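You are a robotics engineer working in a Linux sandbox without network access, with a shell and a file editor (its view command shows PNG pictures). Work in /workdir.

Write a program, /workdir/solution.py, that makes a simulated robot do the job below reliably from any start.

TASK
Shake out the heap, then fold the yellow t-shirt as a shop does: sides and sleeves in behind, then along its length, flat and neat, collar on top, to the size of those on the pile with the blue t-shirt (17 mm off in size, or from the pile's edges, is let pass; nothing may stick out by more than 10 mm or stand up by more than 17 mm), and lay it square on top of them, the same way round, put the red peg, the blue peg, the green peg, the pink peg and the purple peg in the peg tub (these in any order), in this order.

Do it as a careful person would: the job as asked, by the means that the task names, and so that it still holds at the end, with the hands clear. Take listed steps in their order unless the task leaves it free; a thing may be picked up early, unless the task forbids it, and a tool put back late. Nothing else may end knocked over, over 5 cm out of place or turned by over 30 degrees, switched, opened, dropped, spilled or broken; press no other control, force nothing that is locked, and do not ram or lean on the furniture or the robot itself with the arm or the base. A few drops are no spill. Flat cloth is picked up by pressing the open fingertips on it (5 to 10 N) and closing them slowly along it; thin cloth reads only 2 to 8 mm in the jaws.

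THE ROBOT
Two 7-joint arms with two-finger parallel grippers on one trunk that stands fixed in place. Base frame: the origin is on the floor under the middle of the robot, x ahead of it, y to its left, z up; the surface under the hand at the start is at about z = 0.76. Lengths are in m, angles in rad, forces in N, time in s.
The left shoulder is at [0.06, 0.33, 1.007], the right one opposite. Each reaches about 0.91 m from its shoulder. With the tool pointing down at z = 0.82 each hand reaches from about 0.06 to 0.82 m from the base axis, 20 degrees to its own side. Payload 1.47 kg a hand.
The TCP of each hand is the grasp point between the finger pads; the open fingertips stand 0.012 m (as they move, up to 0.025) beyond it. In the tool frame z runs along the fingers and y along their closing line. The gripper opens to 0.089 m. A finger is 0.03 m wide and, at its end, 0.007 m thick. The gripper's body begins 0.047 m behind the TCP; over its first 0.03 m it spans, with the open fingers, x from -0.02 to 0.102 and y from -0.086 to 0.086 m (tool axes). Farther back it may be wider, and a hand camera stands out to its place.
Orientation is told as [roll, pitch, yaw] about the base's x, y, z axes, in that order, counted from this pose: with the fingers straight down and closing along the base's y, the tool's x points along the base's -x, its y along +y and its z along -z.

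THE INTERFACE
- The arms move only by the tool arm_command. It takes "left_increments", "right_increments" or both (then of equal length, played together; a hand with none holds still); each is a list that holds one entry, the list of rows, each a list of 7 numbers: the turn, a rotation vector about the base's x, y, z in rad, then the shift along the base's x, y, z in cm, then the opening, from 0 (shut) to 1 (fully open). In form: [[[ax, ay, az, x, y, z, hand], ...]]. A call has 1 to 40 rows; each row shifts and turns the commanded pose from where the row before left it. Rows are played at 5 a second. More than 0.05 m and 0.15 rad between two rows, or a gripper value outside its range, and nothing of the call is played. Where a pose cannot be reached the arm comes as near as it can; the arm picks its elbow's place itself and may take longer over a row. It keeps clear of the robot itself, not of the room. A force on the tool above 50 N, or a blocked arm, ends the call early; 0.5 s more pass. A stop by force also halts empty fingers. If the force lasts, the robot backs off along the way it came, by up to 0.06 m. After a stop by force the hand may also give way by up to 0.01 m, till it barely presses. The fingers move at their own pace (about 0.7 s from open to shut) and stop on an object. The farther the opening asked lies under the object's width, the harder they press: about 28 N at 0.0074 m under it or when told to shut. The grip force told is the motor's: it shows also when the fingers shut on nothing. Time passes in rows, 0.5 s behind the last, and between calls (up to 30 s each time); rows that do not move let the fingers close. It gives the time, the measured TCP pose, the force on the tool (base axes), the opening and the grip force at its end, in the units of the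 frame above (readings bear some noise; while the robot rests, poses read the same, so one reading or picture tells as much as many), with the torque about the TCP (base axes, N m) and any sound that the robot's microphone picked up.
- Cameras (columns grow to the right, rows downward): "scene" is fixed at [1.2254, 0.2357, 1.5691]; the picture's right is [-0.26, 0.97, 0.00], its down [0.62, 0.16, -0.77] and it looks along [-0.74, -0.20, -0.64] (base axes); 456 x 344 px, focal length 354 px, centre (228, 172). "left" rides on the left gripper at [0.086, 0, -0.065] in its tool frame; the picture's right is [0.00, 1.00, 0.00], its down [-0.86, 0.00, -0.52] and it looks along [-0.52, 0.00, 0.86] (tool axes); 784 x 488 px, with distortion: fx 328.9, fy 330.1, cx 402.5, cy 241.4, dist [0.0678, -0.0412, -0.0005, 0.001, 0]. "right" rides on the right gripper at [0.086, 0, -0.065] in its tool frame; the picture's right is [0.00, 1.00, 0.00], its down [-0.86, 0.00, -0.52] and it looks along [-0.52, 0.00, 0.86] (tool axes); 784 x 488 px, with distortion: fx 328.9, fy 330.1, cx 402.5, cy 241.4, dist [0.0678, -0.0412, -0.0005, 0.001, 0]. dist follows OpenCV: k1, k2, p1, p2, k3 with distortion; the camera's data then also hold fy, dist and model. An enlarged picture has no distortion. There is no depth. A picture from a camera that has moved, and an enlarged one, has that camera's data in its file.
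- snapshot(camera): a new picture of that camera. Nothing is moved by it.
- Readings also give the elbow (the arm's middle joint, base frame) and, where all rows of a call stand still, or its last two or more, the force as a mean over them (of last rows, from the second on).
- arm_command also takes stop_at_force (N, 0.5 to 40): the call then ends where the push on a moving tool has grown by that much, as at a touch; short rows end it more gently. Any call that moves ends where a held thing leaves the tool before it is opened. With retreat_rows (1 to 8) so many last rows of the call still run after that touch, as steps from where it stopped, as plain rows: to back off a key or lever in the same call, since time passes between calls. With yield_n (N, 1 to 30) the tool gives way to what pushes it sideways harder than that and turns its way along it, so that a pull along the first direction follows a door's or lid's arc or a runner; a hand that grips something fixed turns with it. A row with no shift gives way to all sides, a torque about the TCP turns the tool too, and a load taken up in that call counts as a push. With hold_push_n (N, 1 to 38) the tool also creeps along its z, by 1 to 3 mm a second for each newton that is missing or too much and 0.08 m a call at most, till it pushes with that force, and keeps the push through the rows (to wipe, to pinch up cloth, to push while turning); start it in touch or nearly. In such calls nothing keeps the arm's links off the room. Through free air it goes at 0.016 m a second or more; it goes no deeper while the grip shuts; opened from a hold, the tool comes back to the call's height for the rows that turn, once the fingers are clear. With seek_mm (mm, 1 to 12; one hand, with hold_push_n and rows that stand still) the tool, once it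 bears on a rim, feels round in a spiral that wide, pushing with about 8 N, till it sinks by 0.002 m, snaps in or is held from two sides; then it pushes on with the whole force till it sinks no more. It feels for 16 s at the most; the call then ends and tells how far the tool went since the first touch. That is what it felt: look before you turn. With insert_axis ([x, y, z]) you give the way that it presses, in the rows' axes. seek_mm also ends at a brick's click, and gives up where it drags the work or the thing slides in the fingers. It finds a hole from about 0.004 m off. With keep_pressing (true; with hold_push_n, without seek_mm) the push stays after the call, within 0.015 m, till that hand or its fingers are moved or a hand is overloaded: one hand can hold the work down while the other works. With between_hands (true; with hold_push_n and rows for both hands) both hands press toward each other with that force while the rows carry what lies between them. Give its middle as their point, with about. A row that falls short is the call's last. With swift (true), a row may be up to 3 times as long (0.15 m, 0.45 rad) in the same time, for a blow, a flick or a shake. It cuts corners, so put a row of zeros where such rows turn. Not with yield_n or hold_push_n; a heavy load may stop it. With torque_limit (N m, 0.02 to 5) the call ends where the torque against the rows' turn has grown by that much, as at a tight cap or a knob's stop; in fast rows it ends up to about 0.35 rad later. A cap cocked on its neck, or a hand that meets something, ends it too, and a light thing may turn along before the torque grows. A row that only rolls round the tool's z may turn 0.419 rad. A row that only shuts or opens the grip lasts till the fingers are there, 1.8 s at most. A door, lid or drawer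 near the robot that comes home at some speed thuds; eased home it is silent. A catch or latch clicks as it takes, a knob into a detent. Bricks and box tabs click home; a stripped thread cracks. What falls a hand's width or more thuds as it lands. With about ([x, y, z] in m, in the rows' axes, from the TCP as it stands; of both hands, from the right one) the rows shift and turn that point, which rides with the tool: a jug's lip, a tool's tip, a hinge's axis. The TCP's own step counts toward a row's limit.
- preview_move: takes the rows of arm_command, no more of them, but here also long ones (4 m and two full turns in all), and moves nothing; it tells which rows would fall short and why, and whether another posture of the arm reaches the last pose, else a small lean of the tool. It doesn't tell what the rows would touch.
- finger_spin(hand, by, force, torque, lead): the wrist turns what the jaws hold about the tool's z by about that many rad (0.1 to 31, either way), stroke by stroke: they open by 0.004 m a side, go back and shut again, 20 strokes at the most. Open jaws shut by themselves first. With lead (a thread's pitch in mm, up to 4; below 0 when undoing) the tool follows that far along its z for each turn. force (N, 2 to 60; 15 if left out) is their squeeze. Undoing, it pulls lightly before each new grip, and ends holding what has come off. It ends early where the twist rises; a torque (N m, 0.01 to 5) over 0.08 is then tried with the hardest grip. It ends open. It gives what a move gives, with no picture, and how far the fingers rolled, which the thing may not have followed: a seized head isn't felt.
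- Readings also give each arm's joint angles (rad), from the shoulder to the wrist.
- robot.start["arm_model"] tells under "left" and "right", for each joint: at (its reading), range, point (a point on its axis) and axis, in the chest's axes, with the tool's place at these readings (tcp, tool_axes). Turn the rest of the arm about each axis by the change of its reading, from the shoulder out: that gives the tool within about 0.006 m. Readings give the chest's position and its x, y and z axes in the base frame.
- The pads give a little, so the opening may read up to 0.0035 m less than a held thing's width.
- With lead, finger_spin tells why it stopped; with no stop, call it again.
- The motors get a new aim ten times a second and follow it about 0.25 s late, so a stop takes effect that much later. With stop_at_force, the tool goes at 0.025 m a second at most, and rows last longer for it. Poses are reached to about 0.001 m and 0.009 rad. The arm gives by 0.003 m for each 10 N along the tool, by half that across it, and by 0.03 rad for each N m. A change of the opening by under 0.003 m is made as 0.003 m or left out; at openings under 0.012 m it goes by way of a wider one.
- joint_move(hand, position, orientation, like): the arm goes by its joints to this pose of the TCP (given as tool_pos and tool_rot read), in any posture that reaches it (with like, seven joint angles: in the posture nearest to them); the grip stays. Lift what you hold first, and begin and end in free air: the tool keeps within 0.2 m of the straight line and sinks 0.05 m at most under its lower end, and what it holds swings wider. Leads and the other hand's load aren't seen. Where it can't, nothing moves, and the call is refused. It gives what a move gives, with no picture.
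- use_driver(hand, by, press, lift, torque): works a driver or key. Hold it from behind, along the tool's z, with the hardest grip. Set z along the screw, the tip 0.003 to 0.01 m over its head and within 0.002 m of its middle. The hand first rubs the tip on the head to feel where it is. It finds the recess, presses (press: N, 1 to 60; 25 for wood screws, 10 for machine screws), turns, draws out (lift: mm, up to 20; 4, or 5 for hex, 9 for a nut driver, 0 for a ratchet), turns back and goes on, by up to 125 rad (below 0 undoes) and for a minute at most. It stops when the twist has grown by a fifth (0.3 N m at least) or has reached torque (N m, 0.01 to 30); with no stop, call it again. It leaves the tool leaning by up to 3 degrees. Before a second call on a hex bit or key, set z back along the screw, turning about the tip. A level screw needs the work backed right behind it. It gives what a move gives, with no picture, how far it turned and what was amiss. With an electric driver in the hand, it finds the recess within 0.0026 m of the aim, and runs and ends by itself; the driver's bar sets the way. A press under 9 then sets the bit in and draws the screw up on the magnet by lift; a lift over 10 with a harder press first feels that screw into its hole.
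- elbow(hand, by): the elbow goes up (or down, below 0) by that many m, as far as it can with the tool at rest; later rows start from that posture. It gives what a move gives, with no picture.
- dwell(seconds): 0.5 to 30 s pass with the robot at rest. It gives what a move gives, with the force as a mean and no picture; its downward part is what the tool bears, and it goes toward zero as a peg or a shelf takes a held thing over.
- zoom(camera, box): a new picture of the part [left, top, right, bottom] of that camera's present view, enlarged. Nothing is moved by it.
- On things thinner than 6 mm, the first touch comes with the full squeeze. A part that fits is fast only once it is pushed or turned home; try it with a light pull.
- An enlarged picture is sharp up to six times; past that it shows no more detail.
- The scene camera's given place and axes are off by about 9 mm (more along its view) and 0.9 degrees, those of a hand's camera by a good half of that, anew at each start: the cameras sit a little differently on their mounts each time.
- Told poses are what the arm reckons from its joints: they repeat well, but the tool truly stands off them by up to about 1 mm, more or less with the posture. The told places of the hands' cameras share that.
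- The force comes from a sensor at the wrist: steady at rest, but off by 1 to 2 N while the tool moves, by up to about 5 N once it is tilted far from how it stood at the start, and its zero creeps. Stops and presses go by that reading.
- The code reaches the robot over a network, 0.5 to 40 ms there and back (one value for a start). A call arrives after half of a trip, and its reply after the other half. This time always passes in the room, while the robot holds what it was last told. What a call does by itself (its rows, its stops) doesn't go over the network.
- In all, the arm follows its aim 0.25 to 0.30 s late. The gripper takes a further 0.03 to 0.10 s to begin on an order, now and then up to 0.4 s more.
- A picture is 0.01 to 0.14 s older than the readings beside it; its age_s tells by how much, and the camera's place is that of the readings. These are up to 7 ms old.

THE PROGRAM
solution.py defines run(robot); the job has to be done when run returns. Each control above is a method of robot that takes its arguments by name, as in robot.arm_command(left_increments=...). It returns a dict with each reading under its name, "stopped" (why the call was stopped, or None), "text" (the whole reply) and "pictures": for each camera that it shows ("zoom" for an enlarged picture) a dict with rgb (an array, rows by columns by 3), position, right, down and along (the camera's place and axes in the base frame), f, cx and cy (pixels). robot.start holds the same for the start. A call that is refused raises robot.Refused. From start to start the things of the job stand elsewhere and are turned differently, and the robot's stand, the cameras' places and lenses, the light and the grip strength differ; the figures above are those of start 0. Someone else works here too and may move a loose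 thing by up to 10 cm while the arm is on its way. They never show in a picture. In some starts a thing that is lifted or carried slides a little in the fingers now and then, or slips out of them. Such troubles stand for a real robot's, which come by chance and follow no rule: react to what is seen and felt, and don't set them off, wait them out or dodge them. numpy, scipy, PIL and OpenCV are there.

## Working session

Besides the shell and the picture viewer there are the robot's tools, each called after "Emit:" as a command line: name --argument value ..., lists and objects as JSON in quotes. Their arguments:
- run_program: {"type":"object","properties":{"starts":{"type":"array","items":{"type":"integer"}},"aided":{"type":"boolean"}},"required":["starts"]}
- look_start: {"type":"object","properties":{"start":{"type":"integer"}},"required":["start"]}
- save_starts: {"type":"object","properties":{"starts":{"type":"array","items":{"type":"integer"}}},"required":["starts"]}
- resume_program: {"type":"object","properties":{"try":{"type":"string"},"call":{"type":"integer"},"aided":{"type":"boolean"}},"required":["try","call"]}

Start 0 reads:
time: 0.0
left_tool_pos: [0.4296, 0.1714, 1.0456]
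left_tool_rot: [0.0, 0.0, 0.0]
left_ft_force: [0.0, 0.0, 0.0]
left_moment: [0.0, 0.0, 0.0]
left_finger_gap: 0.0889
left_gripper_force: 0.0
left_joint angles: [0.691, -0.269, -0.251, 2.084, -0.068, 1.319, -2.676]
left_elbow: [0.046, 0.359, 1.3029]
right_tool_pos: [0.4299, -0.1709, 1.0571]
right_tool_rot: [-0.002, -0.003, 0.004]
right_ft_force: [0.0, 0.0, 0.0]
right_moment: [0.0, 0.0, 0.0]
right_finger_gap: 0.0889
right_gripper_force: 0.0
right_joint angles: [1.471, -0.447, -0.866, 2.04, -0.342, 1.41, -2.431]
right_elbow: [0.0901, -0.4291, 1.2862]
chest position: [0.0, 0.0001, 1.0069]
chest axes: [[1.0, 0.0004, 0.0], [-0.0004, 1.0, 0.0], [0.0, 0.0, 1.0]]
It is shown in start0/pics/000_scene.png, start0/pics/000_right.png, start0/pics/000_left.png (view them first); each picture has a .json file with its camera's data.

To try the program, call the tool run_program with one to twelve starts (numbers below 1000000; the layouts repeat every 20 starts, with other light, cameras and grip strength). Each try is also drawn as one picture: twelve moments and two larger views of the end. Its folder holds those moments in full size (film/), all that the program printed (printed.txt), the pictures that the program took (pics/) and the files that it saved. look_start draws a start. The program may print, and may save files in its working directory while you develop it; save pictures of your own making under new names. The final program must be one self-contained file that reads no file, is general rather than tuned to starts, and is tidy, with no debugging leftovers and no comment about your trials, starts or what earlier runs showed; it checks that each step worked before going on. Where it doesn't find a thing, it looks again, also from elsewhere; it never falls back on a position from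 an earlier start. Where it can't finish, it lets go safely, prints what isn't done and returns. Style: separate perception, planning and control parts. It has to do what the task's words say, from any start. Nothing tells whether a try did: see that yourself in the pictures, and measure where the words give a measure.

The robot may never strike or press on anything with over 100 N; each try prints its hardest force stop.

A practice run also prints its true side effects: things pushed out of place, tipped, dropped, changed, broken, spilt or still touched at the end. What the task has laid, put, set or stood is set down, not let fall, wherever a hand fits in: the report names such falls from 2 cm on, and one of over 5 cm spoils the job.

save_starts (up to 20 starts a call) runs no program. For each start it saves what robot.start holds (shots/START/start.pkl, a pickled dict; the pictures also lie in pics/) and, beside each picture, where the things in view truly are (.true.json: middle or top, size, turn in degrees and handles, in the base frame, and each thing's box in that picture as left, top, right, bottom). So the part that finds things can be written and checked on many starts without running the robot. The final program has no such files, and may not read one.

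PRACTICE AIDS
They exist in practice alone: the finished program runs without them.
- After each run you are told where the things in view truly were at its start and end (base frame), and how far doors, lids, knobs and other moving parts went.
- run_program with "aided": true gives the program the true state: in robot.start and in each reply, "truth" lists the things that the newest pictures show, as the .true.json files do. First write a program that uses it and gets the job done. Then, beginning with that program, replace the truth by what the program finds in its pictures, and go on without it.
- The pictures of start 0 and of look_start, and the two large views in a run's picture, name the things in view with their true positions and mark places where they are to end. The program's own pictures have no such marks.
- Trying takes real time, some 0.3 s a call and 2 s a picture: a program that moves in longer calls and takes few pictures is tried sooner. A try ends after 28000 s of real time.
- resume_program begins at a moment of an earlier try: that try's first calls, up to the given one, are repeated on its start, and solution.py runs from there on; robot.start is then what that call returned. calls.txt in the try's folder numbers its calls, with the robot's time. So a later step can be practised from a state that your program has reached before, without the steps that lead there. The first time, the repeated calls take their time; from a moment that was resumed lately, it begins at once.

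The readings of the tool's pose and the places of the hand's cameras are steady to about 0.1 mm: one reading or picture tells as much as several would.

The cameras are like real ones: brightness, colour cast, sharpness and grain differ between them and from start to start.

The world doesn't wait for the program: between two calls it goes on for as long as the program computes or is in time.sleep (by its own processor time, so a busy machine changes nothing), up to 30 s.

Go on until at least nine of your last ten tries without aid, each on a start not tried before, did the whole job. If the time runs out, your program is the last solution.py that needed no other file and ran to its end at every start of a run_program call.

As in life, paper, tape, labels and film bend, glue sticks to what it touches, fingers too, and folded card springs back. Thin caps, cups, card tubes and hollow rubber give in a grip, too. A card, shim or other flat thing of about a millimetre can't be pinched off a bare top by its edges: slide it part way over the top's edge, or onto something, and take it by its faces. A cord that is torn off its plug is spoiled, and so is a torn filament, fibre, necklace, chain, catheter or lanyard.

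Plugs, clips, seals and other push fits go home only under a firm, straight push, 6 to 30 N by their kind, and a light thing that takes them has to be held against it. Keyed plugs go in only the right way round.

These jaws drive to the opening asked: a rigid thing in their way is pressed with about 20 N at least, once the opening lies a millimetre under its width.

```bash
cd /workdir; ls -laR . | head -50; nproc; free -g; python3 -c "import cv2, scipy, numpy; print(cv2.__version__, scipy.__version__, numpy.__version__)"; python3 --version; cat start0/pics/*.json
```

```text
.:
total 16
drwxr-xr-x  4 agent agent 4096 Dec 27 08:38 .
drwxr-xr-x 22 root  root  4096 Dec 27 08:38 ..
drwxr-xr-x  2 agent agent 4096 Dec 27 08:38 pics
drwxr-xr-x  3 agent agent 4096 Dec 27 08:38 start0

./pics:
total 8
drwxr-xr-x 2 agent agent 4096 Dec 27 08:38 .
drwxr-xr-x 4 agent agent 4096 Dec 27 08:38 ..

./start0:
total 12
drwxr-xr-x 3 agent agent 4096 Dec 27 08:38 .
drwxr-xr-x 4 agent agent 4096 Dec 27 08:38 ..
drwxr-xr-x 2 agent agent 4096 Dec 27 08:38 pics

./start0/pics:
total 1224
drwxr-xr-x 2 agent agent   4096 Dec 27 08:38 .
drwxr-xr-x 3 agent agent   4096 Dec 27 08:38 ..
-rw-r--r-- 1 agent agent    272 Jan  1  1970 000_left.json
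-rw-r--r-- 1 agent agent 485031 Jan  1  1970 000_left.png
-rw-r--r-- 1 agent agent    274 Jan  1  1970 000_right.json
-rw-r--r-- 1 agent agent 484931 Jan  1  1970 000_right.png
-rw-r--r-- 1 agent agent    197 Jan  1  1970 000_scene.json
-rw-r--r-- 1 agent agent 256857 Jan  1  1970 000_scene.png
2
               total        used        free      shared  buff/cache   available
Mem:               3           0           3           0           0           3
Swap:              0           0           0
4.12.0 1.16.1 2.3.5
Python 3.13.15
{"position": [0.3439, 0.1715, 1.1107], "right": [-0.0013, 1.0, 0.0031], "down": [0.856, -0.0004, 0.5171], "along": [0.5171, 0.0034, -0.856], "f": 328.9, "cx": 402.5, "cy": 241.4, "fy": 330.1, "dist": [0.0678, -0.0412, -0.0005, 0.001, 0], "model": "radial", "age_s": 0.046}{"position": [0.3442, -0.1698, 1.1224], "right": [-0.0047, 1.0, 0.0004], "down": [0.8544, 0.0037, 0.5197], "along": [0.5198, 0.0029, -0.8544], "f": 328.9, "cx": 402.5, "cy": 241.4, "fy": 330.1, "dist": [0.0678, -0.0412, -0.0005, 0.001, 0], "model": "radial", "age_s": 0.019}{"position": [1.2254, 0.2357, 1.5691], "right": [-0.2564, 0.9666, 0.0], "down": [0.6206, 0.1646, -0.7667], "along": [-0.741, -0.1966, -0.6421], "f": 353.5, "cx": 228.0, "cy": 172.0, "age_s": 0.097}
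```

View /workdir/start0/pics/000_scene.png

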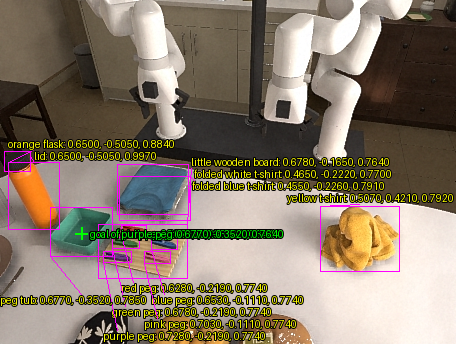

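View /workdir/start0/pics/000_left.png

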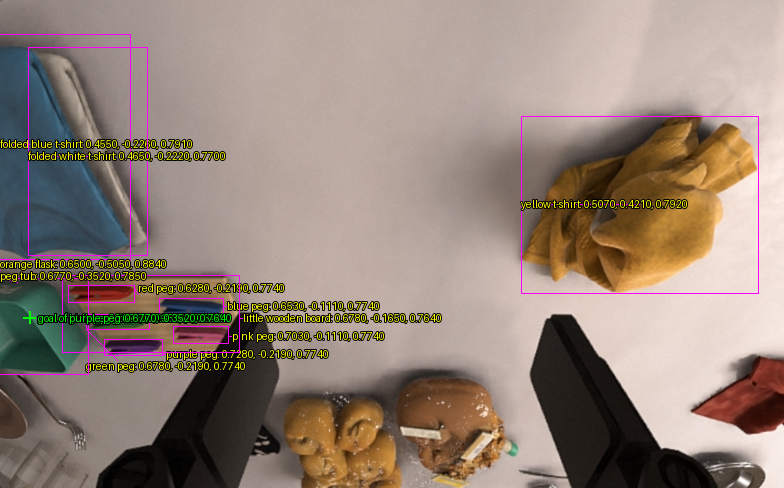

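View /workdir/start0/pics/000_right.png

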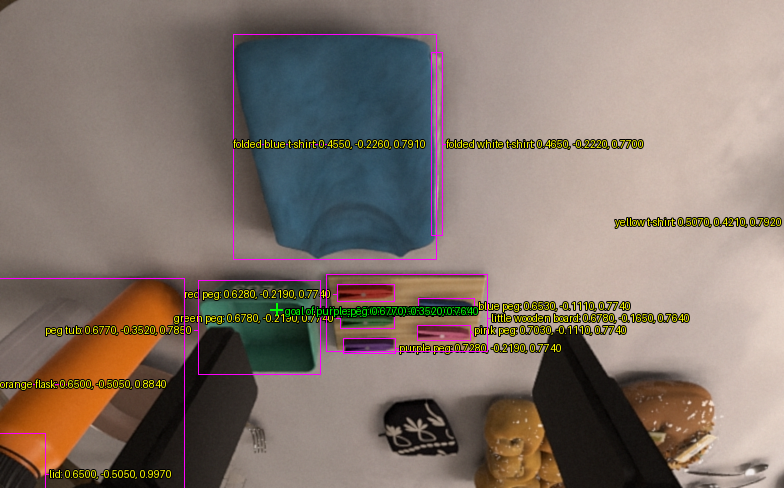

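Emit:
save_starts --starts '[0,1,2,3,4,5,6,7,8,9,10,11,12,13,14,15,16,17,18,19]'

```text
shots/0: start.pkl, pics/000_scene.true.json, pics/000_right.true.json, pics/000_left.true.json
shots/1: start.pkl, pics/000_scene.true.json, pics/000_right.true.json, pics/000_left.true.json
shots/2: start.pkl, pics/000_scene.true.json, pics/000_right.true.json, pics/000_left.true.json
shots/3: start.pkl, pics/000_scene.true.json, pics/000_right.true.json, pics/000_left.true.json
shots/4: start.pkl, pics/000_scene.true.json, pics/000_right.true.json, pics/000_left.true.json
shots/5: start.pkl, pics/000_scene.true.json, pics/000_right.true.json, pics/000_left.true.json
shots/6: start.pkl, pics/000_scene.true.json, pics/000_right.true.json, pics/000_left.true.json
shots/7: start.pkl, pics/000_scene.true.json, pics/000_right.true.json, pics/000_left.true.json
shots/8: start.pkl, pics/000_scene.true.json, pics/000_right.true.json, pics/000_left.true.json
shots/9: start.pkl, pics/000_scene.true.json, pics/000_right.true.json, pics/000_left.true.json
shots/10: start.pkl, pics/000_scene.true.json, pics/000_right.true.json, pics/000_left.true.json
shots/11: start.pkl, pics/000_scene.true.json, pics/000_right.true.json, pics/000_left.true.json
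shots/12: start.pkl, pics/000_scene.true.json, pics/000_right.true.json, pics/000_left.true.json
shots/13: start.pkl, pics/000_scene.true.json, pics/000_right.true.json, pics/000_left.true.json
shots/14: start.pkl, pics/000_scene.true.json, pics/000_right.true.json, pics/000_left.true.json
shots/15: start.pkl, pics/000_scene.true.json, pics/000_right.true.json, pics/000_left.true.json
shots/16: start.pkl, pics/000_scene.true.json, pics/000_right.true.json, pics/000_left.true.json
shots/17: start.pkl, pics/000_scene.true.json, pics/000_right.true.json, pics/000_left.true.json
shots/18: start.pkl, pics/000_scene.true.json, pics/000_right.true.json, pics/000_left.true.json
shots/19: start.pkl, pics/000_scene.true.json, pics/000_right.true.json, pics/000_left.true.json
```

```bash
cd /workdir; ls shots/0/pics; cat shots/0/pics/000_scene.true.json; echo; python3 -c "
import pickle
d=pickle.load(open('shots/0/start.pkl','rb'))
for k,v in d.items():
    if k=='pictures':
        for c,p in v.items(): print(c,{a:(b if a!='rgb' else b.shape) for a,b in p.items()})
    else: print(k,repr(v))
"
python3 -c "
import pickle,numpy as np,cv2
ims=[]
for s in range(20):
    d=pickle.load(open(f'shots/{s}/start.pkl','rb'))
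    im=d['pictures']['scene']['rgb'][:,:,::-1].copy()
    cv2.putText(im,str(s),(5,20),0,0.7,(0,255,0),2)
    ims.append(cv2.resize(im,(456,344)))
    print(s,im.shape)
for k in range(2):
    a=ims[k*10:k*10+10]+[ims[0]*0]*2
    cv2.imwrite(f'/tmp/m{k}.png',np.vstack([np.hstack(a[i*4:i*4+4]) for i in range(3)]))
"
```

```text
000_left.json
000_left.png
000_left.true.json
000_right.json
000_right.png
000_right.true.json
000_scene.json
000_scene.png
000_scene.true.json
{"time_s": 0.0, "things": [{"name": "yellow t-shirt", "centre": [0.507, 0.421, 0.792], "corners": [[0.408, 0.466, 0.762], [0.578, 0.322, 0.763], [0.608, 0.371, 0.764], [0.459, 0.538, 0.768]], "top_z": 0.871, "own_corners": [[0.586, 0.425, 0.761], [0.514, 0.417, 0.761], [0.457, 0.519, 0.761], [0.562, 0.344, 0.761]], "lies_open": 0.2, "neck": [0.422, 0.444, 0.765], "box": [320, 206, 399, 271]}, {"name": "red peg", "centre": [0.628, -0.219, 0.774], "size": [0.074, 0.017, 0.012], "yaw": 93.0, "tilt": 0, "foot_top_z": [0.768, 0.78], "box": [121, 225, 146, 234]}, {"name": "peg tub", "top": [0.677, -0.352, 0.764], "size": [0.114, 0.114], "yaw": -91.0}, {"name": "blue peg", "centre": [0.653, -0.111, 0.774], "size": [0.074, 0.017, 0.012], "yaw": 86.0, "tilt": 0, "foot_top_z": [0.768, 0.78], "box": [151, 237, 177, 249]}, {"name": "green peg", "centre": [0.678, -0.219, 0.774], "size": [0.074, 0.017, 0.012], "yaw": 92.0, "tilt": 0, "foot_top_z": [0.768, 0.78], "box": [112, 237, 139, 248]}, {"name": "pink peg", "centre": [0.703, -0.111, 0.774], "size": [0.074, 0.017, 0.012], "yaw": 88.0, "tilt": 0, "foot_top_z": [0.768, 0.78], "box": [144, 251, 170, 263]}, {"name": "purple peg", "centre": [0.728, -0.219, 0.774], "size": [0.074, 0.017, 0.012], "yaw": 94.0, "tilt": 0, "foot_top_z": [0.768, 0.78], "box": [103, 251, 131, 262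]}, {"name": "folded blue t-shirt", "centre": [0.455, -0.226, 0.791], "size": [0.189, 0.229, 0.021], "yaw": -89.0, "tilt": 0, "foot_top_z": [0.781, 0.802], "box": [117, 164, 188, 214]}, {"name": "folded white t-shirt", "centre": [0.465, -0.222, 0.77], "size": [0.189, 0.229, 0.021], "yaw": -91.0, "tilt": 0, "foot_top_z": [0.758, 0.782], "box": [119, 176, 190, 220]}, {"name": "little wooden board", "centre": [0.678, -0.165, 0.764], "size": [0.14, 0.21, 0.008], "yaw": 0.0, "tilt": 0, "foot_top_z": [0.76, 0.768], "box": [98, 224, 187, 278]}, {"name": "lid", "centre": [0.65, -0.505, 0.997], "size": [0.054, 0.054, 0.028], "yaw": 90.0, "tilt": 0, "foot_top_z": [0.983, 1.011], "box": [4, 151, 30, 171]}, {"name": "peg tub", "centre": [0.677, -0.352, 0.785], "size": [0.13, 0.13, 0.05], "yaw": -91.0, "tilt": 0, "foot_top_z": [0.76, 0.81], "box": [50, 207, 112, 256]}, {"name": "orange flask", "centre": [0.65, -0.505, 0.884], "size": [0.07, 0.07, 0.248], "yaw": 90.0, "tilt": 0, "foot_top_z": [0.76, 1.008], "box": [8, 162, 59, 229]}]}
stopped None
text 'time: 0.0\nleft_tool_pos: [0.4296, 0.1714, 1.0456]\nleft_tool_rot: [0.0, 0.0, 0.0]\nleft_ft_force: [0.0, 0.0, 0.0]\nleft_moment: [0.0, 0.0, 0.0]\nleft_finger_gap: 0.0889\nleft_gripper_force: 0.0\nleft_joint angles: [0.691, -0.269, -0.251, 2.084, -0.068, 1.319, -2.676]\nleft_elbow: [0.046, 0.359, 1.3029]\nright_tool_pos: [0.4299, -0.1709, 1.0571]\nright_tool_rot: [-0.002, -0.003, 0.004]\nright_ft_force: [0.0, 0.0, 0.0]\nright_moment: [0.0, 0.0, 0.0]\nright_finger_gap: 0.0889\nright_gripper_force: 0.0\nright_joint angles: [1.471, -0.447, -0.866, 2.04, -0.342, 1.41, -2.431]\nright_elbow: [0.0901, -0.4291, 1.2862]\nchest position: [0.0, 0.0001, 1.0069]\nchest axes: [[1.0, 0.0004, 0.0], [-0.0004, 1.0, 0.0], [0.0, 0.0, 1.0]]'
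time 0.0
left_tool_pos [0.4296, 0.1714, 1.0456]
left_tool_rot [0.0, 0.0, 0.0]
left_ft_force [0.0, 0.0, 0.0]
left_moment [0.0, 0.0, 0.0]
left_finger_gap 0.0889
left_gripper_force 0.0
left_joint angles [0.691, -0.269, -0.251, 2.084, -0.068, 1.319, -2.676]
left_elbow [0.046, 0.359, 1.3029]
right_tool_pos [0.4299, -0.1709, 1.0571]
right_tool_rot [-0.002, -0.003, 0.004]
right_ft_force [0.0, 0.0, 0.0]
right_moment [0.0, 0.0, 0.0]
right_finger_gap 0.0889
right_gripper_force 0.0
right_joint angles [1.471, -0.447, -0.866, 2.04, -0.342, 1.41, -2.431]
right_elbow [0.0901, -0.4291, 1.2862]
chest position [0.0, 0.0001, 1.0069]
chest axes [[1.0, 0.0004, 0.0], [-0.0004, 1.0, 0.0], [0.0, 0.0, 1.0]]
scene {'position': array([1.2254, 0.2357, 1.5691]), 'right': array([-0.2564,  0.9666,  0.    ]), 'down': array([ 0.6206,  0.1646, -0.7667]), 'along': array([-0.741 , -0.1966, -0.6421]), 'f': 353.5, 'cx': 228.0, 'cy': 172.0, 'age_s': 0.097, 'rgb': (344, 456, 3)}
right {'position': array([ 0.3442, -0.1698,  1.1224]), 'right': array([-4.7e-03,  1.0e+00,  4.0e-04]), 'down': array([0.8544, 0.0037, 0.5197]), 'along': array([ 0.5198,  0.0029, -0.8544]), 'f': 328.9, 'cx': 402.5, 'cy': 241.4, 'fy': 330.1, 'dist': array([ 0.0678, -0.0412, -0.0005,  0.001 ,  0.    ]), 'model': 'radial', 'age_s': 0.019, 'rgb': (488, 784, 3)}
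left {'position': array([0.3439, 0.1715, 1.1107]), 'right': array([-0.0013,  1.    ,  0.0031]), 'down': array([ 8.560e-01, -4.000e-04,  5.171e-01]), 'along': array([ 0.5171,  0.0034, -0.856 ]), 'f': 328.9, 'cx': 402.5, 'cy': 241.4, 'fy': 330.1, 'dist': array([ 0.0678, -0.0412, -0.0005,  0.001 ,  0.    ]), 'model': 'radial', 'age_s': 0.046, 'rgb': (488, 784, 3)}
arm_model {'left': {'at': [0.6915, -0.2693, -0.25115, 2.08445, -0.06824, 1.31929, -2.67576], 'range': [[-3.05433, 3.05433], [-2.02458, 2.05949], [-3.05433, 3.05433], [-0.05236, 3.15905], [-3.05433, 3.05433], [-1.65806, 3.10669], [-3.05433, 3.05433]], 'point': [[0.06, 0.33, 0.0], [0.06, 0.33, 0.0], [-0.0001, 0.3797, 0.2824], [0.046, 0.3585, 0.296], [0.3619, 0.2055, 0.2855], [0.3619, 0.2055, 0.2855], [0.4298, 0.1713, 0.1885]], 'axis': [[0.0, 0.0, -1.0], [0.6377, 0.7703, 0.0], [0.205, -0.1697, -0.964], [0.4332, 0.8989, -0.0661], [-0.8651, 0.4353, 0.2491], [0.4494, 0.8933, -0.0001], [0.0003, -0.0001, 1.0]], 'slides': [False, False, False, False, False, False, False], 'tcp': [0.4297, 0.1714, 0.0387], 'tool_axes': [[-1.0, 0.0003, 0.0003], [0.0003, 1.0, 0.0001], [-0.0003, 0.0001, -1.0]]}, 'right': {'at': [1.47044, -0.44611, -0.86499, 2.04029, -0.34296, 1.41092, -2.43107], 'range': [[-3.05433, 3.05433], [-2.02458, 2.05949], [-3.05433, 3.05433], [-0.05236, 3.15905], [-3.05433, 3.05433], [-1.65806, 3.10669], [-3.05433, 3.05433]], 'point': [[0.06, -0.33, 0.0], [0.06, -0.33, 0.0], [0.0473, -0.4558, 0.2643], [0.0902, -0.4292, 0.279], [0.3717, -0.22, 0.2969], [0.3717, -0.22, 0.2969], [0.4294, -0.1705, 0.1999]], 'axis': [[0.0, 0.0, 1.0], [-0.995, 0.1002, 0.0], [-0.0432, -0.4292, 0.9022], [-0.5767, 0.7481, 0.3283], [0.7471, 0.6455, -0.1586], [-0.6543, 0.7563, -0.0039], [0.003, -0.0025, -1.0]], 'slides': [False, False, False, False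, False, False, False], 'tcp': [0.4299, -0.1709, 0.0501], 'tool_axes': [[-1.0, -0.0028, -0.003], [-0.0028, 1.0, -0.0026], [0.003, -0.0025, -1.0]]}}
0 (344, 456, 3)
1 (344, 456, 3)
2 (344, 456, 3)
3 (344, 456, 3)
4 (344, 456, 3)
5 (344, 456, 3)
6 (344, 456, 3)
7 (344, 456, 3)
8 (344, 456, 3)
9 (344, 456, 3)
10 (344, 456, 3)
11 (344, 456, 3)
12 (344, 456, 3)
13 (344, 456, 3)
14 (344, 456, 3)
15 (344, 456, 3)
16 (344, 456, 3)
17 (344, 456, 3)
18 (344, 456, 3)
19 (344, 456, 3)
```

View /tmp/m0.png

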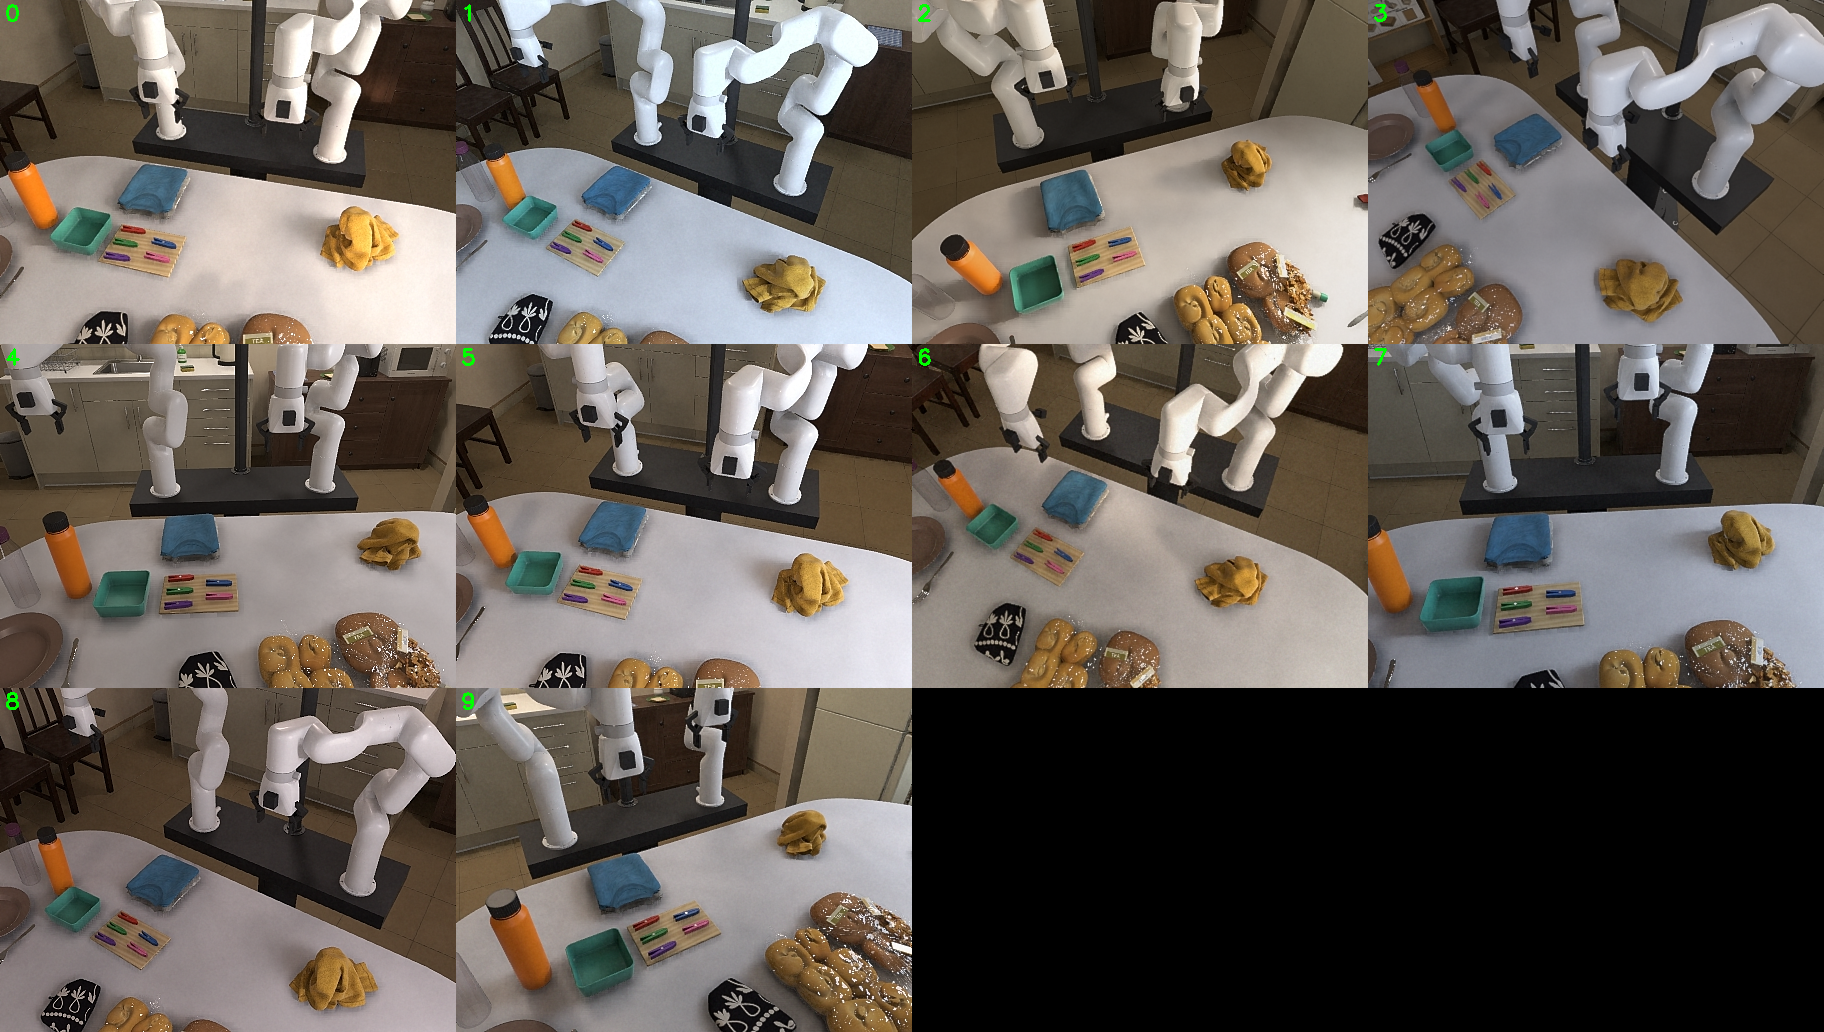

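View /tmp/m1.png

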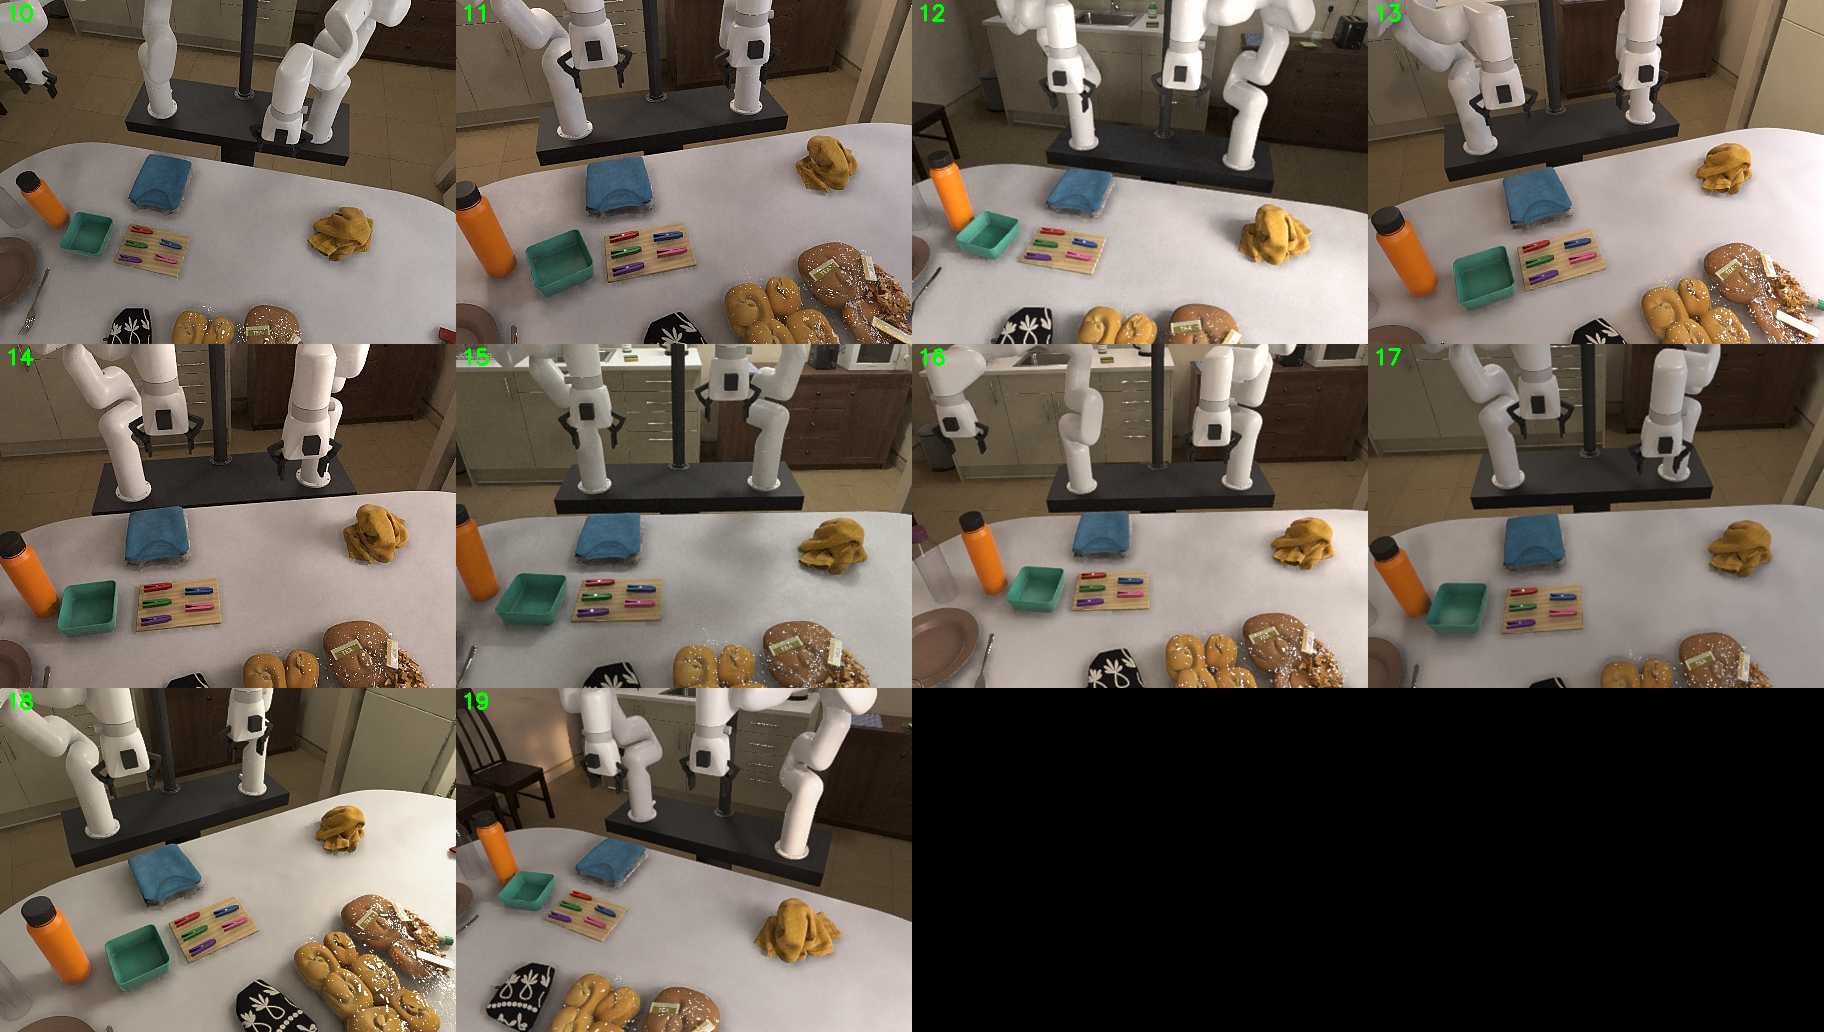

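```bash
cd /workdir; python3 -c "
import json,pickle,numpy as np
for s in range(20):
    T={}
    for c in ['scene','left','right']:
        for t in json.load(open(f'shots/{s}/pics/000_{c}.true.json'))['things']:
            if t['name']=='peg tub' and 'top' in t: continue
            T[t['name']]=t
    d=pickle.load(open(f'shots/{s}/start.pkl','rb'))
    y=T['yellow t-shirt']
    print(s,'Y',y['centre'],y['top_z'],y['lies_open'],'neck',y['neck'],'own',y['own_corners'])
    for n in ['folded blue t-shirt','folded white t-shirt','little wooden board','peg tub','orange flask','red peg']:
        t=T.get(n)
        if t: print('    ',n[:12],t['centre'],t['size'],t['yaw'],t['foot_top_z'],end=';')
    print()
    print('    L',d['left_tool_pos'],d['left_tool_rot'],'R',d['right_tool_pos'],d['right_tool_rot'],d['pictures']['scene']['position'],d['pictures']['scene']['f'], set(T)-set(['yellow t-shirt','folded blue t-shirt','folded white t-shirt','little wooden board','peg tub','orange flask','red peg','blue peg','green peg','pink peg','purple peg','lid']))
"
```

```text
0 Y [0.507, 0.421, 0.792] 0.871 0.2 neck [0.422, 0.444, 0.765] own [[0.586, 0.425, 0.761], [0.514, 0.417, 0.761], [0.457, 0.519, 0.761], [0.562, 0.344, 0.761]]
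     folded blue  [0.455, -0.226, 0.791] [0.189, 0.229, 0.021] -89.0 [0.781, 0.802];     folded white [0.465, -0.222, 0.77] [0.189, 0.229, 0.021] -91.0 [0.758, 0.782];     little woode [0.678, -0.165, 0.764] [0.14, 0.21, 0.008] 0.0 [0.76, 0.768];     peg tub [0.677, -0.352, 0.785] [0.13, 0.13, 0.05] -91.0 [0.76, 0.81];     orange flask [0.65, -0.505, 0.884] [0.07, 0.07, 0.248] 90.0 [0.76, 1.008];     red peg [0.628, -0.219, 0.774] [0.074, 0.017, 0.012] 93.0 [0.768, 0.78];
    L [0.4296, 0.1714, 1.0456] [0.0, 0.0, 0.0] R [0.4299, -0.1709, 1.0571] [-0.002, -0.003, 0.004] [1.2254 0.2357 1.5691] 353.5 set()
1 Y [0.513, 0.439, 0.792] 0.871 0.2 neck [0.597, 0.416, 0.765] own [[0.434, 0.435, 0.761], [0.506, 0.443, 0.761], [0.562, 0.341, 0.761], [0.458, 0.516, 0.761]]
     folded blue  [0.444, -0.214, 0.791] [0.189, 0.229, 0.021] -91.0 [0.781, 0.802];     folded white [0.454, -0.213, 0.77] [0.189, 0.229, 0.021] -94.0 [0.758, 0.782];     orange flask [0.65, -0.505, 0.884] [0.07, 0.07, 0.248] 90.0 [0.76, 1.008];     red peg [0.628, -0.219, 0.774] [0.074, 0.017, 0.012] 93.0 [0.768, 0.78];
    L [0.3792, 0.0967, 1.0636] [0.0, 0.002, 0.0] R [0.3333, -0.6226, 1.0915] [0.003, -0.002, 0.0] [1.1127 0.4228 1.6687] 341.5 {'drinking bottle'}
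2 Y [0.507, 0.421, 0.792] 0.871 0.2 neck [0.422, 0.444, 0.765] own [[0.586, 0.425, 0.761], [0.514, 0.417, 0.761], [0.457, 0.519, 0.761], [0.562, 0.344, 0.761]]
     folded blue  [0.455, -0.226, 0.791] [0.189, 0.229, 0.021] -89.0 [0.781, 0.802];     folded white [0.465, -0.222, 0.77] [0.189, 0.229, 0.021] -91.0 [0.758, 0.782];     red peg [0.628, -0.219, 0.774] [0.074, 0.017, 0.012] 93.0 [0.768, 0.78];
    L [0.4373, 0.1518, 1.0479] [0.0, 0.0, 0.002] R [0.3386, -0.1968, 1.1116] [0.002, 0.002, -0.002] [ 1.1205 -0.203   1.7063] 329.0 set()
3 Y [0.513, 0.439, 0.792] 0.871 0.2 neck [0.597, 0.416, 0.765] own [[0.434, 0.435, 0.761], [0.506, 0.443, 0.761], [0.562, 0.341, 0.761], [0.458, 0.516, 0.761]]
     folded blue  [0.455, -0.226, 0.791] [0.189, 0.229, 0.021] -89.0 [0.781, 0.802];     folded white [0.465, -0.222, 0.77] [0.189, 0.229, 0.021] -91.0 [0.758, 0.782];     little woode [0.688, -0.156, 0.764] [0.14, 0.21, 0.008] 4.0 [0.76, 0.768];     peg tub [0.699, -0.355, 0.785] [0.13, 0.13, 0.05] -89.0 [0.76, 0.81];     orange flask [0.65, -0.505, 0.884] [0.07, 0.07, 0.248] 90.0 [0.76, 1.008];     red peg [0.642, -0.213, 0.774] [0.074, 0.017, 0.012] 97.0 [0.768, 0.78];
    L [0.4264, 0.1799, 1.0474] [0.0, 0.002, 0.0] R [0.3982, -0.2362, 1.0774] [0.0, 0.0, 0.0] [0.7951 0.5951 1.7276] 339.1 set()
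4 Y [0.513, 0.439, 0.792] 0.871 0.2 neck [0.597, 0.416, 0.765] own [[0.434, 0.435, 0.761], [0.506, 0.443, 0.761], [0.562, 0.341, 0.761], [0.458, 0.516, 0.761]]
     folded blue  [0.442, -0.203, 0.791] [0.189, 0.229, 0.021] -87.0 [0.781, 0.802];     folded white [0.453, -0.197, 0.77] [0.189, 0.229, 0.021] -90.0 [0.758, 0.782];     orange flask [0.65, -0.505, 0.884] [0.07, 0.07, 0.248] 90.0 [0.76, 1.008];     red peg [0.628, -0.219, 0.774] [0.074, 0.017, 0.012] 93.0 [0.768, 0.78];
    L [0.3798, 0.0955, 1.0659] [0.0, 0.0, 0.0] R [0.3344, -0.6214, 1.118] [0.0, 0.0, 0.0] [ 1.3954 -0.0985  1.503 ] 354.3 {'drinking bottle'}
5 Y [0.507, 0.421, 0.792] 0.871 0.2 neck [0.422, 0.444, 0.765] own [[0.586, 0.425, 0.761], [0.514, 0.417, 0.761], [0.457, 0.519, 0.761], [0.562, 0.344, 0.761]]
     folded blue  [0.443, -0.221, 0.791] [0.189, 0.229, 0.021] -88.0 [0.781, 0.802];     folded white [0.453, -0.217, 0.77] [0.189, 0.229, 0.021] -91.0 [0.758, 0.782];     little woode [0.678, -0.165, 0.764] [0.14, 0.21, 0.008] 0.0 [0.76, 0.768];     orange flask [0.65, -0.505, 0.884] [0.07, 0.07, 0.248] 90.0 [0.76, 1.008];     red peg [0.628, -0.219, 0.774] [0.074, 0.017, 0.012] 93.0 [0.768, 0.78];
    L [0.4664, 0.1505, 1.0563] [0.0, 0.0, 0.0] R [0.4021, -0.2296, 1.1003] [0.0, 0.0, 0.0] [1.1839 0.2277 1.6461] 352.4 set()
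6 Y [0.513, 0.439, 0.792] 0.871 0.2 neck [0.597, 0.416, 0.765] own [[0.434, 0.435, 0.761], [0.506, 0.443, 0.761], [0.562, 0.341, 0.761], [0.458, 0.516, 0.761]]
     folded blue  [0.45, -0.193, 0.791] [0.189, 0.229, 0.021] -90.0 [0.781, 0.802];     folded white [0.46, -0.19, 0.77] [0.189, 0.229, 0.021] -93.0 [0.758, 0.782];     little woode [0.688, -0.163, 0.764] [0.14, 0.21, 0.008] -4.0 [0.76, 0.768];     peg tub [0.684, -0.382, 0.785] [0.13, 0.13, 0.05] -97.0 [0.76, 0.81];     orange flask [0.65, -0.505, 0.884] [0.07, 0.07, 0.248] 90.0 [0.76, 1.008];     red peg [0.634, -0.213, 0.774] [0.074, 0.017, 0.012] 89.0 [0.768, 0.78];
    L [0.436, 0.1551, 1.0235] [0.0, -0.002, 0.0] R [0.4978, -0.2833, 1.026] [-0.004, 0.0, -0.004] [1.0098 0.3319 1.7573] 326.2 {'drinking bottle'}
7 Y [0.507, 0.421, 0.792] 0.871 0.2 neck [0.422, 0.444, 0.765] own [[0.586, 0.425, 0.761], [0.514, 0.417, 0.761], [0.457, 0.519, 0.761], [0.562, 0.344, 0.761]]
     folded blue  [0.451, -0.219, 0.791] [0.189, 0.229, 0.021] -90.0 [0.781, 0.802];     folded white [0.461, -0.216, 0.77] [0.189, 0.229, 0.021] -92.0 [0.758, 0.782];     little woode [0.693, -0.155, 0.764] [0.14, 0.21, 0.008] 2.0 [0.76, 0.768];     peg tub [0.689, -0.352, 0.785] [0.13, 0.13, 0.05] -88.0 [0.76, 0.81];     orange flask [0.65, -0.505, 0.884] [0.07, 0.07, 0.248] 90.0 [0.76, 1.008];     red peg [0.644, -0.21, 0.774] [0.074, 0.017, 0.012] 95.0 [0.768, 0.78];
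    L [0.374, 0.1172, 1.1165] [0.0, 0.0, 0.004] R [0.4044, -0.2249, 1.0498] [0.0, -0.002, 0.0] [ 1.3107 -0.0645  1.4749] 382.4 set()
8 Y [0.507, 0.421, 0.792] 0.871 0.2 neck [0.423, 0.444, 0.765] own [[0.586, 0.425, 0.761], [0.514, 0.417, 0.761], [0.458, 0.519, 0.761], [0.562, 0.344, 0.761]]
     orange flask [0.65, -0.505, 0.884] [0.07, 0.07, 0.248] 90.0 [0.76, 1.008];     red peg [0.641, -0.219, 0.774] [0.074, 0.017, 0.012] 92.0 [0.768, 0.78];
    L [0.3659, 0.1394, 1.1265] [0.0, 0.0, 0.0] R [0.3335, -0.6227, 1.1312] [0.0, 0.002, -0.003] [1.3134 0.5983 1.9159] 467.1 {'drinking bottle'}
9 Y [0.513, 0.439, 0.792] 0.871 0.2 neck [0.597, 0.416, 0.765] own [[0.434, 0.435, 0.761], [0.506, 0.443, 0.761], [0.562, 0.341, 0.761], [0.458, 0.516, 0.761]]
     folded blue  [0.447, -0.218, 0.791] [0.189, 0.229, 0.021] -94.0 [0.781, 0.802];     folded white [0.457, -0.219, 0.77] [0.189, 0.229, 0.021] -96.0 [0.758, 0.782];     little woode [0.678, -0.165, 0.764] [0.14, 0.21, 0.008] 0.0 [0.76, 0.768];     peg tub [0.7, -0.364, 0.785] [0.13, 0.13, 0.05] -91.0 [0.76, 0.81];     orange flask [0.65, -0.505, 0.884] [0.07, 0.07, 0.248] 90.0 [0.76, 1.008];     red peg [0.628, -0.219, 0.774] [0.074, 0.017, 0.012] 93.0 [0.768, 0.78];
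    L [0.3709, 0.1285, 1.126] [0.0, -0.002, 0.0] R [0.4298, -0.1703, 1.0557] [-0.002, 0.0, 0.001] [ 1.2285 -0.4165  1.444 ] 341.3 set()
10 Y [0.513, 0.439, 0.792] 0.871 0.2 neck [0.597, 0.416, 0.765] own [[0.434, 0.435, 0.761], [0.506, 0.443, 0.761], [0.562, 0.341, 0.761], [0.458, 0.516, 0.761]]
     orange flask [0.65, -0.505, 0.884] [0.07, 0.07, 0.248] 90.0 [0.76, 1.008];     red peg [0.638, -0.215, 0.774] [0.074, 0.017, 0.012] 91.0 [0.768, 0.78];
    L [0.4289, 0.1733, 1.0501] [0.0, 0.002, 0.002] R [0.3353, -0.6211, 1.0319] [0.0, 0.0, 0.0] [1.0666 0.1475 1.8259] 353.1 {'drinking bottle'}
11 Y [0.507, 0.421, 0.792] 0.871 0.2 neck [0.422, 0.444, 0.765] own [[0.586, 0.425, 0.761], [0.514, 0.417, 0.761], [0.457, 0.519, 0.761], [0.562, 0.344, 0.761]]
     folded blue  [0.447, -0.206, 0.791] [0.189, 0.229, 0.021] -92.0 [0.781, 0.802];     folded white [0.457, -0.205, 0.77] [0.189, 0.229, 0.021] -95.0 [0.758, 0.782];     little woode [0.689, -0.156, 0.764] [0.14, 0.21, 0.008] -1.0 [0.76, 0.768];     peg tub [0.694, -0.361, 0.785] [0.13, 0.13, 0.05] -74.0 [0.76, 0.81];     orange flask [0.65, -0.505, 0.884] [0.07, 0.07, 0.248] 90.0 [0.76, 1.008];     red peg [0.638, -0.21, 0.774] [0.074, 0.017, 0.012] 92.0 [0.768, 0.78];
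    L [0.4336, 0.1629, 1.0539] [0.0, 0.0, 0.004] R [0.4136, -0.208, 1.0837] [-0.002, 0.0, 0.002] [ 1.2853 -0.1977  1.519 ] 380.0 set()
12 Y [0.507, 0.421, 0.792] 0.871 0.2 neck [0.422, 0.444, 0.765] own [[0.586, 0.425, 0.761], [0.514, 0.417, 0.761], [0.457, 0.519, 0.761], [0.562, 0.344, 0.761]]
     folded blue  [0.436, -0.199, 0.791] [0.189, 0.229, 0.021] -89.0 [0.781, 0.802];     folded white [0.446, -0.195, 0.77] [0.189, 0.229, 0.021] -92.0 [0.758, 0.782];     little woode [0.681, -0.162, 0.764] [0.14, 0.21, 0.008] 1.0 [0.76, 0.768];     peg tub [0.696, -0.381, 0.785] [0.13, 0.13, 0.05] -96.0 [0.76, 0.81];     orange flask [0.65, -0.505, 0.884] [0.07, 0.07, 0.248] 90.0 [0.76, 1.008];     red peg [0.631, -0.217, 0.774] [0.074, 0.017, 0.012] 94.0 [0.768, 0.78];
    L [0.3779, 0.1037, 1.1084] [0.0, -0.002, 0.002] R [0.4062, -0.2212, 1.0782] [0.002, 0.0, -0.002] [1.3117 0.1957 1.507 ] 352.4 set()
13 Y [0.513, 0.439, 0.792] 0.871 0.2 neck [0.597, 0.416, 0.765] own [[0.434, 0.435, 0.761], [0.506, 0.443, 0.761], [0.562, 0.341, 0.761], [0.458, 0.516, 0.761]]
     folded blue  [0.446, -0.185, 0.791] [0.189, 0.229, 0.021] -88.0 [0.781, 0.802];     folded white [0.456, -0.181, 0.77] [0.189, 0.229, 0.021] -91.0 [0.758, 0.782];     little woode [0.678, -0.165, 0.764] [0.14, 0.21, 0.008] 0.0 [0.76, 0.768];     peg tub [0.696, -0.356, 0.785] [0.13, 0.13, 0.05] -86.0 [0.76, 0.81];     orange flask [0.65, -0.505, 0.884] [0.07, 0.07, 0.248] 90.0 [0.76, 1.008];     red peg [0.628, -0.219, 0.774] [0.074, 0.017, 0.012] 93.0 [0.768, 0.78];
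    L [0.4443, 0.1283, 1.0517] [0.002, 0.002, 0.0] R [0.4059, -0.2221, 1.0357] [-0.002, -0.002, 0.0] [ 1.2475 -0.2518  1.5257] 358.3 set()
14 Y [0.407, 0.421, 0.792] 0.871 0.2 neck [0.322, 0.444, 0.765] own [[0.486, 0.425, 0.761], [0.414, 0.417, 0.761], [0.357, 0.519, 0.761], [0.462, 0.344, 0.761]]
     folded blue  [0.338, -0.227, 0.791] [0.189, 0.229, 0.021] -88.0 [0.781, 0.802];     folded white [0.349, -0.222, 0.77] [0.189, 0.229, 0.021] -90.0 [0.758, 0.782];     little woode [0.578, -0.165, 0.764] [0.14, 0.21, 0.008] 0.0 [0.76, 0.768];     red peg [0.528, -0.219, 0.774] [0.074, 0.017, 0.012] 93.0 [0.768, 0.78];
    L [0.4346, 0.1587, 1.0479] [0.0, 0.0, 0.0] R [0.3615, -0.1509, 1.0915] [0.0, 0.0, 0.0] [ 1.1617 -0.0842  1.5779] 374.1 set()
15 Y [0.513, 0.439, 0.792] 0.871 0.2 neck [0.597, 0.416, 0.765] own [[0.434, 0.435, 0.761], [0.506, 0.443, 0.761], [0.562, 0.341, 0.761], [0.458, 0.516, 0.761]]
     folded blue  [0.452, -0.21, 0.791] [0.189, 0.229, 0.021] -89.0 [0.781, 0.802];     folded white [0.462, -0.206, 0.77] [0.189, 0.229, 0.021] -92.0 [0.758, 0.782];     little woode [0.686, -0.16, 0.764] [0.14, 0.21, 0.008] 0.0 [0.76, 0.768];     peg tub [0.703, -0.358, 0.785] [0.13, 0.13, 0.05] -96.0 [0.76, 0.81];     orange flask [0.65, -0.505, 0.884] [0.07, 0.07, 0.248] 90.0 [0.76, 1.008];     red peg [0.636, -0.214, 0.774] [0.074, 0.017, 0.012] 93.0 [0.768, 0.78];
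    L [0.3716, 0.1239, 1.118] [0.0, 0.0, 0.0] R [0.4029, -0.2272, 1.0599] [0.0, 0.0, 0.002] [ 1.3533 -0.0165  1.4507] 376.1 set()
16 Y [0.513, 0.439, 0.792] 0.871 0.2 neck [0.597, 0.416, 0.765] own [[0.434, 0.435, 0.761], [0.506, 0.443, 0.761], [0.562, 0.341, 0.761], [0.458, 0.516, 0.761]]
     folded blue  [0.441, -0.206, 0.791] [0.189, 0.229, 0.021] -91.0 [0.781, 0.802];     folded white [0.451, -0.204, 0.77] [0.189, 0.229, 0.021] -94.0 [0.758, 0.782];     orange flask [0.65, -0.505, 0.884] [0.07, 0.07, 0.248] 90.0 [0.76, 1.008];     red peg [0.628, -0.219, 0.774] [0.074, 0.017, 0.012] 93.0 [0.768, 0.78];
    L [0.446, 0.1226, 1.0534] [-0.002, 0.0, 0.002] R [0.3351, -0.6214, 1.0507] [-0.002, 0.0, 0.002] [ 1.3865 -0.0605  1.5203] 360.1 {'drinking bottle'}
17 Y [0.513, 0.439, 0.792] 0.871 0.2 neck [0.597, 0.416, 0.765] own [[0.434, 0.435, 0.761], [0.506, 0.443, 0.761], [0.562, 0.341, 0.761], [0.458, 0.516, 0.761]]
     folded blue  [0.444, -0.203, 0.791] [0.189, 0.229, 0.021] -86.0 [0.781, 0.802];     folded white [0.456, -0.196, 0.77] [0.189, 0.229, 0.021] -88.0 [0.758, 0.782];     red peg [0.628, -0.219, 0.774] [0.074, 0.017, 0.012] 93.0 [0.768, 0.78];
    L [0.4329, 0.163, 1.0332] [0.002, 0.002, 0.0] R [0.3648, -0.1424, 1.1174] [0.0, 0.0, 0.0] [ 1.234  -0.0498  1.6089] 367.3 set()
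18 Y [0.513, 0.439, 0.792] 0.871 0.2 neck [0.597, 0.416, 0.765] own [[0.434, 0.435, 0.761], [0.506, 0.443, 0.761], [0.562, 0.341, 0.761], [0.458, 0.516, 0.761]]
     folded blue  [0.44, -0.206, 0.791] [0.189, 0.229, 0.021] -88.0 [0.781, 0.802];     folded white [0.45, -0.202, 0.77] [0.189, 0.229, 0.021] -90.0 [0.758, 0.782];     little woode [0.682, -0.149, 0.764] [0.14, 0.21, 0.008] 1.0 [0.76, 0.768];     peg tub [0.696, -0.357, 0.785] [0.13, 0.13, 0.05] -88.0 [0.76, 0.81];     orange flask [0.65, -0.505, 0.884] [0.07, 0.07, 0.248] 90.0 [0.76, 1.008];     red peg [0.633, -0.204, 0.774] [0.074, 0.017, 0.012] 94.0 [0.768, 0.78];
    L [0.3767, 0.1065, 1.0834] [0.0, 0.0, 0.0] R [0.3963, -0.2378, 1.0659] [0.0, 0.0, 0.002] [ 1.1968 -0.3682  1.5168] 330.1 set()
19 Y [0.507, 0.421, 0.792] 0.871 0.2 neck [0.422, 0.444, 0.765] own [[0.586, 0.425, 0.761], [0.514, 0.417, 0.761], [0.457, 0.519, 0.761], [0.562, 0.344, 0.761]]
     folded blue  [0.445, -0.228, 0.791] [0.189, 0.229, 0.021] -90.0 [0.781, 0.802];     folded white [0.455, -0.225, 0.77] [0.189, 0.229, 0.021] -92.0 [0.758, 0.782];     little woode [0.678, -0.165, 0.764] [0.14, 0.21, 0.008] 0.0 [0.76, 0.768];     peg tub [0.688, -0.375, 0.785] [0.13, 0.13, 0.05] -75.0 [0.76, 0.81];     orange flask [0.65, -0.505, 0.884] [0.07, 0.07, 0.248] 90.0 [0.76, 1.008];     red peg [0.628, -0.219, 0.774] [0.074, 0.017, 0.012] 93.0 [0.768, 0.78];
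    L [0.3788, 0.0977, 1.094] [0.002, 0.0, 0.0] R [0.3961, -0.2404, 1.042] [0.0, 0.0, -0.004] [1.221  0.4048 1.5322] 347.2 set()
```

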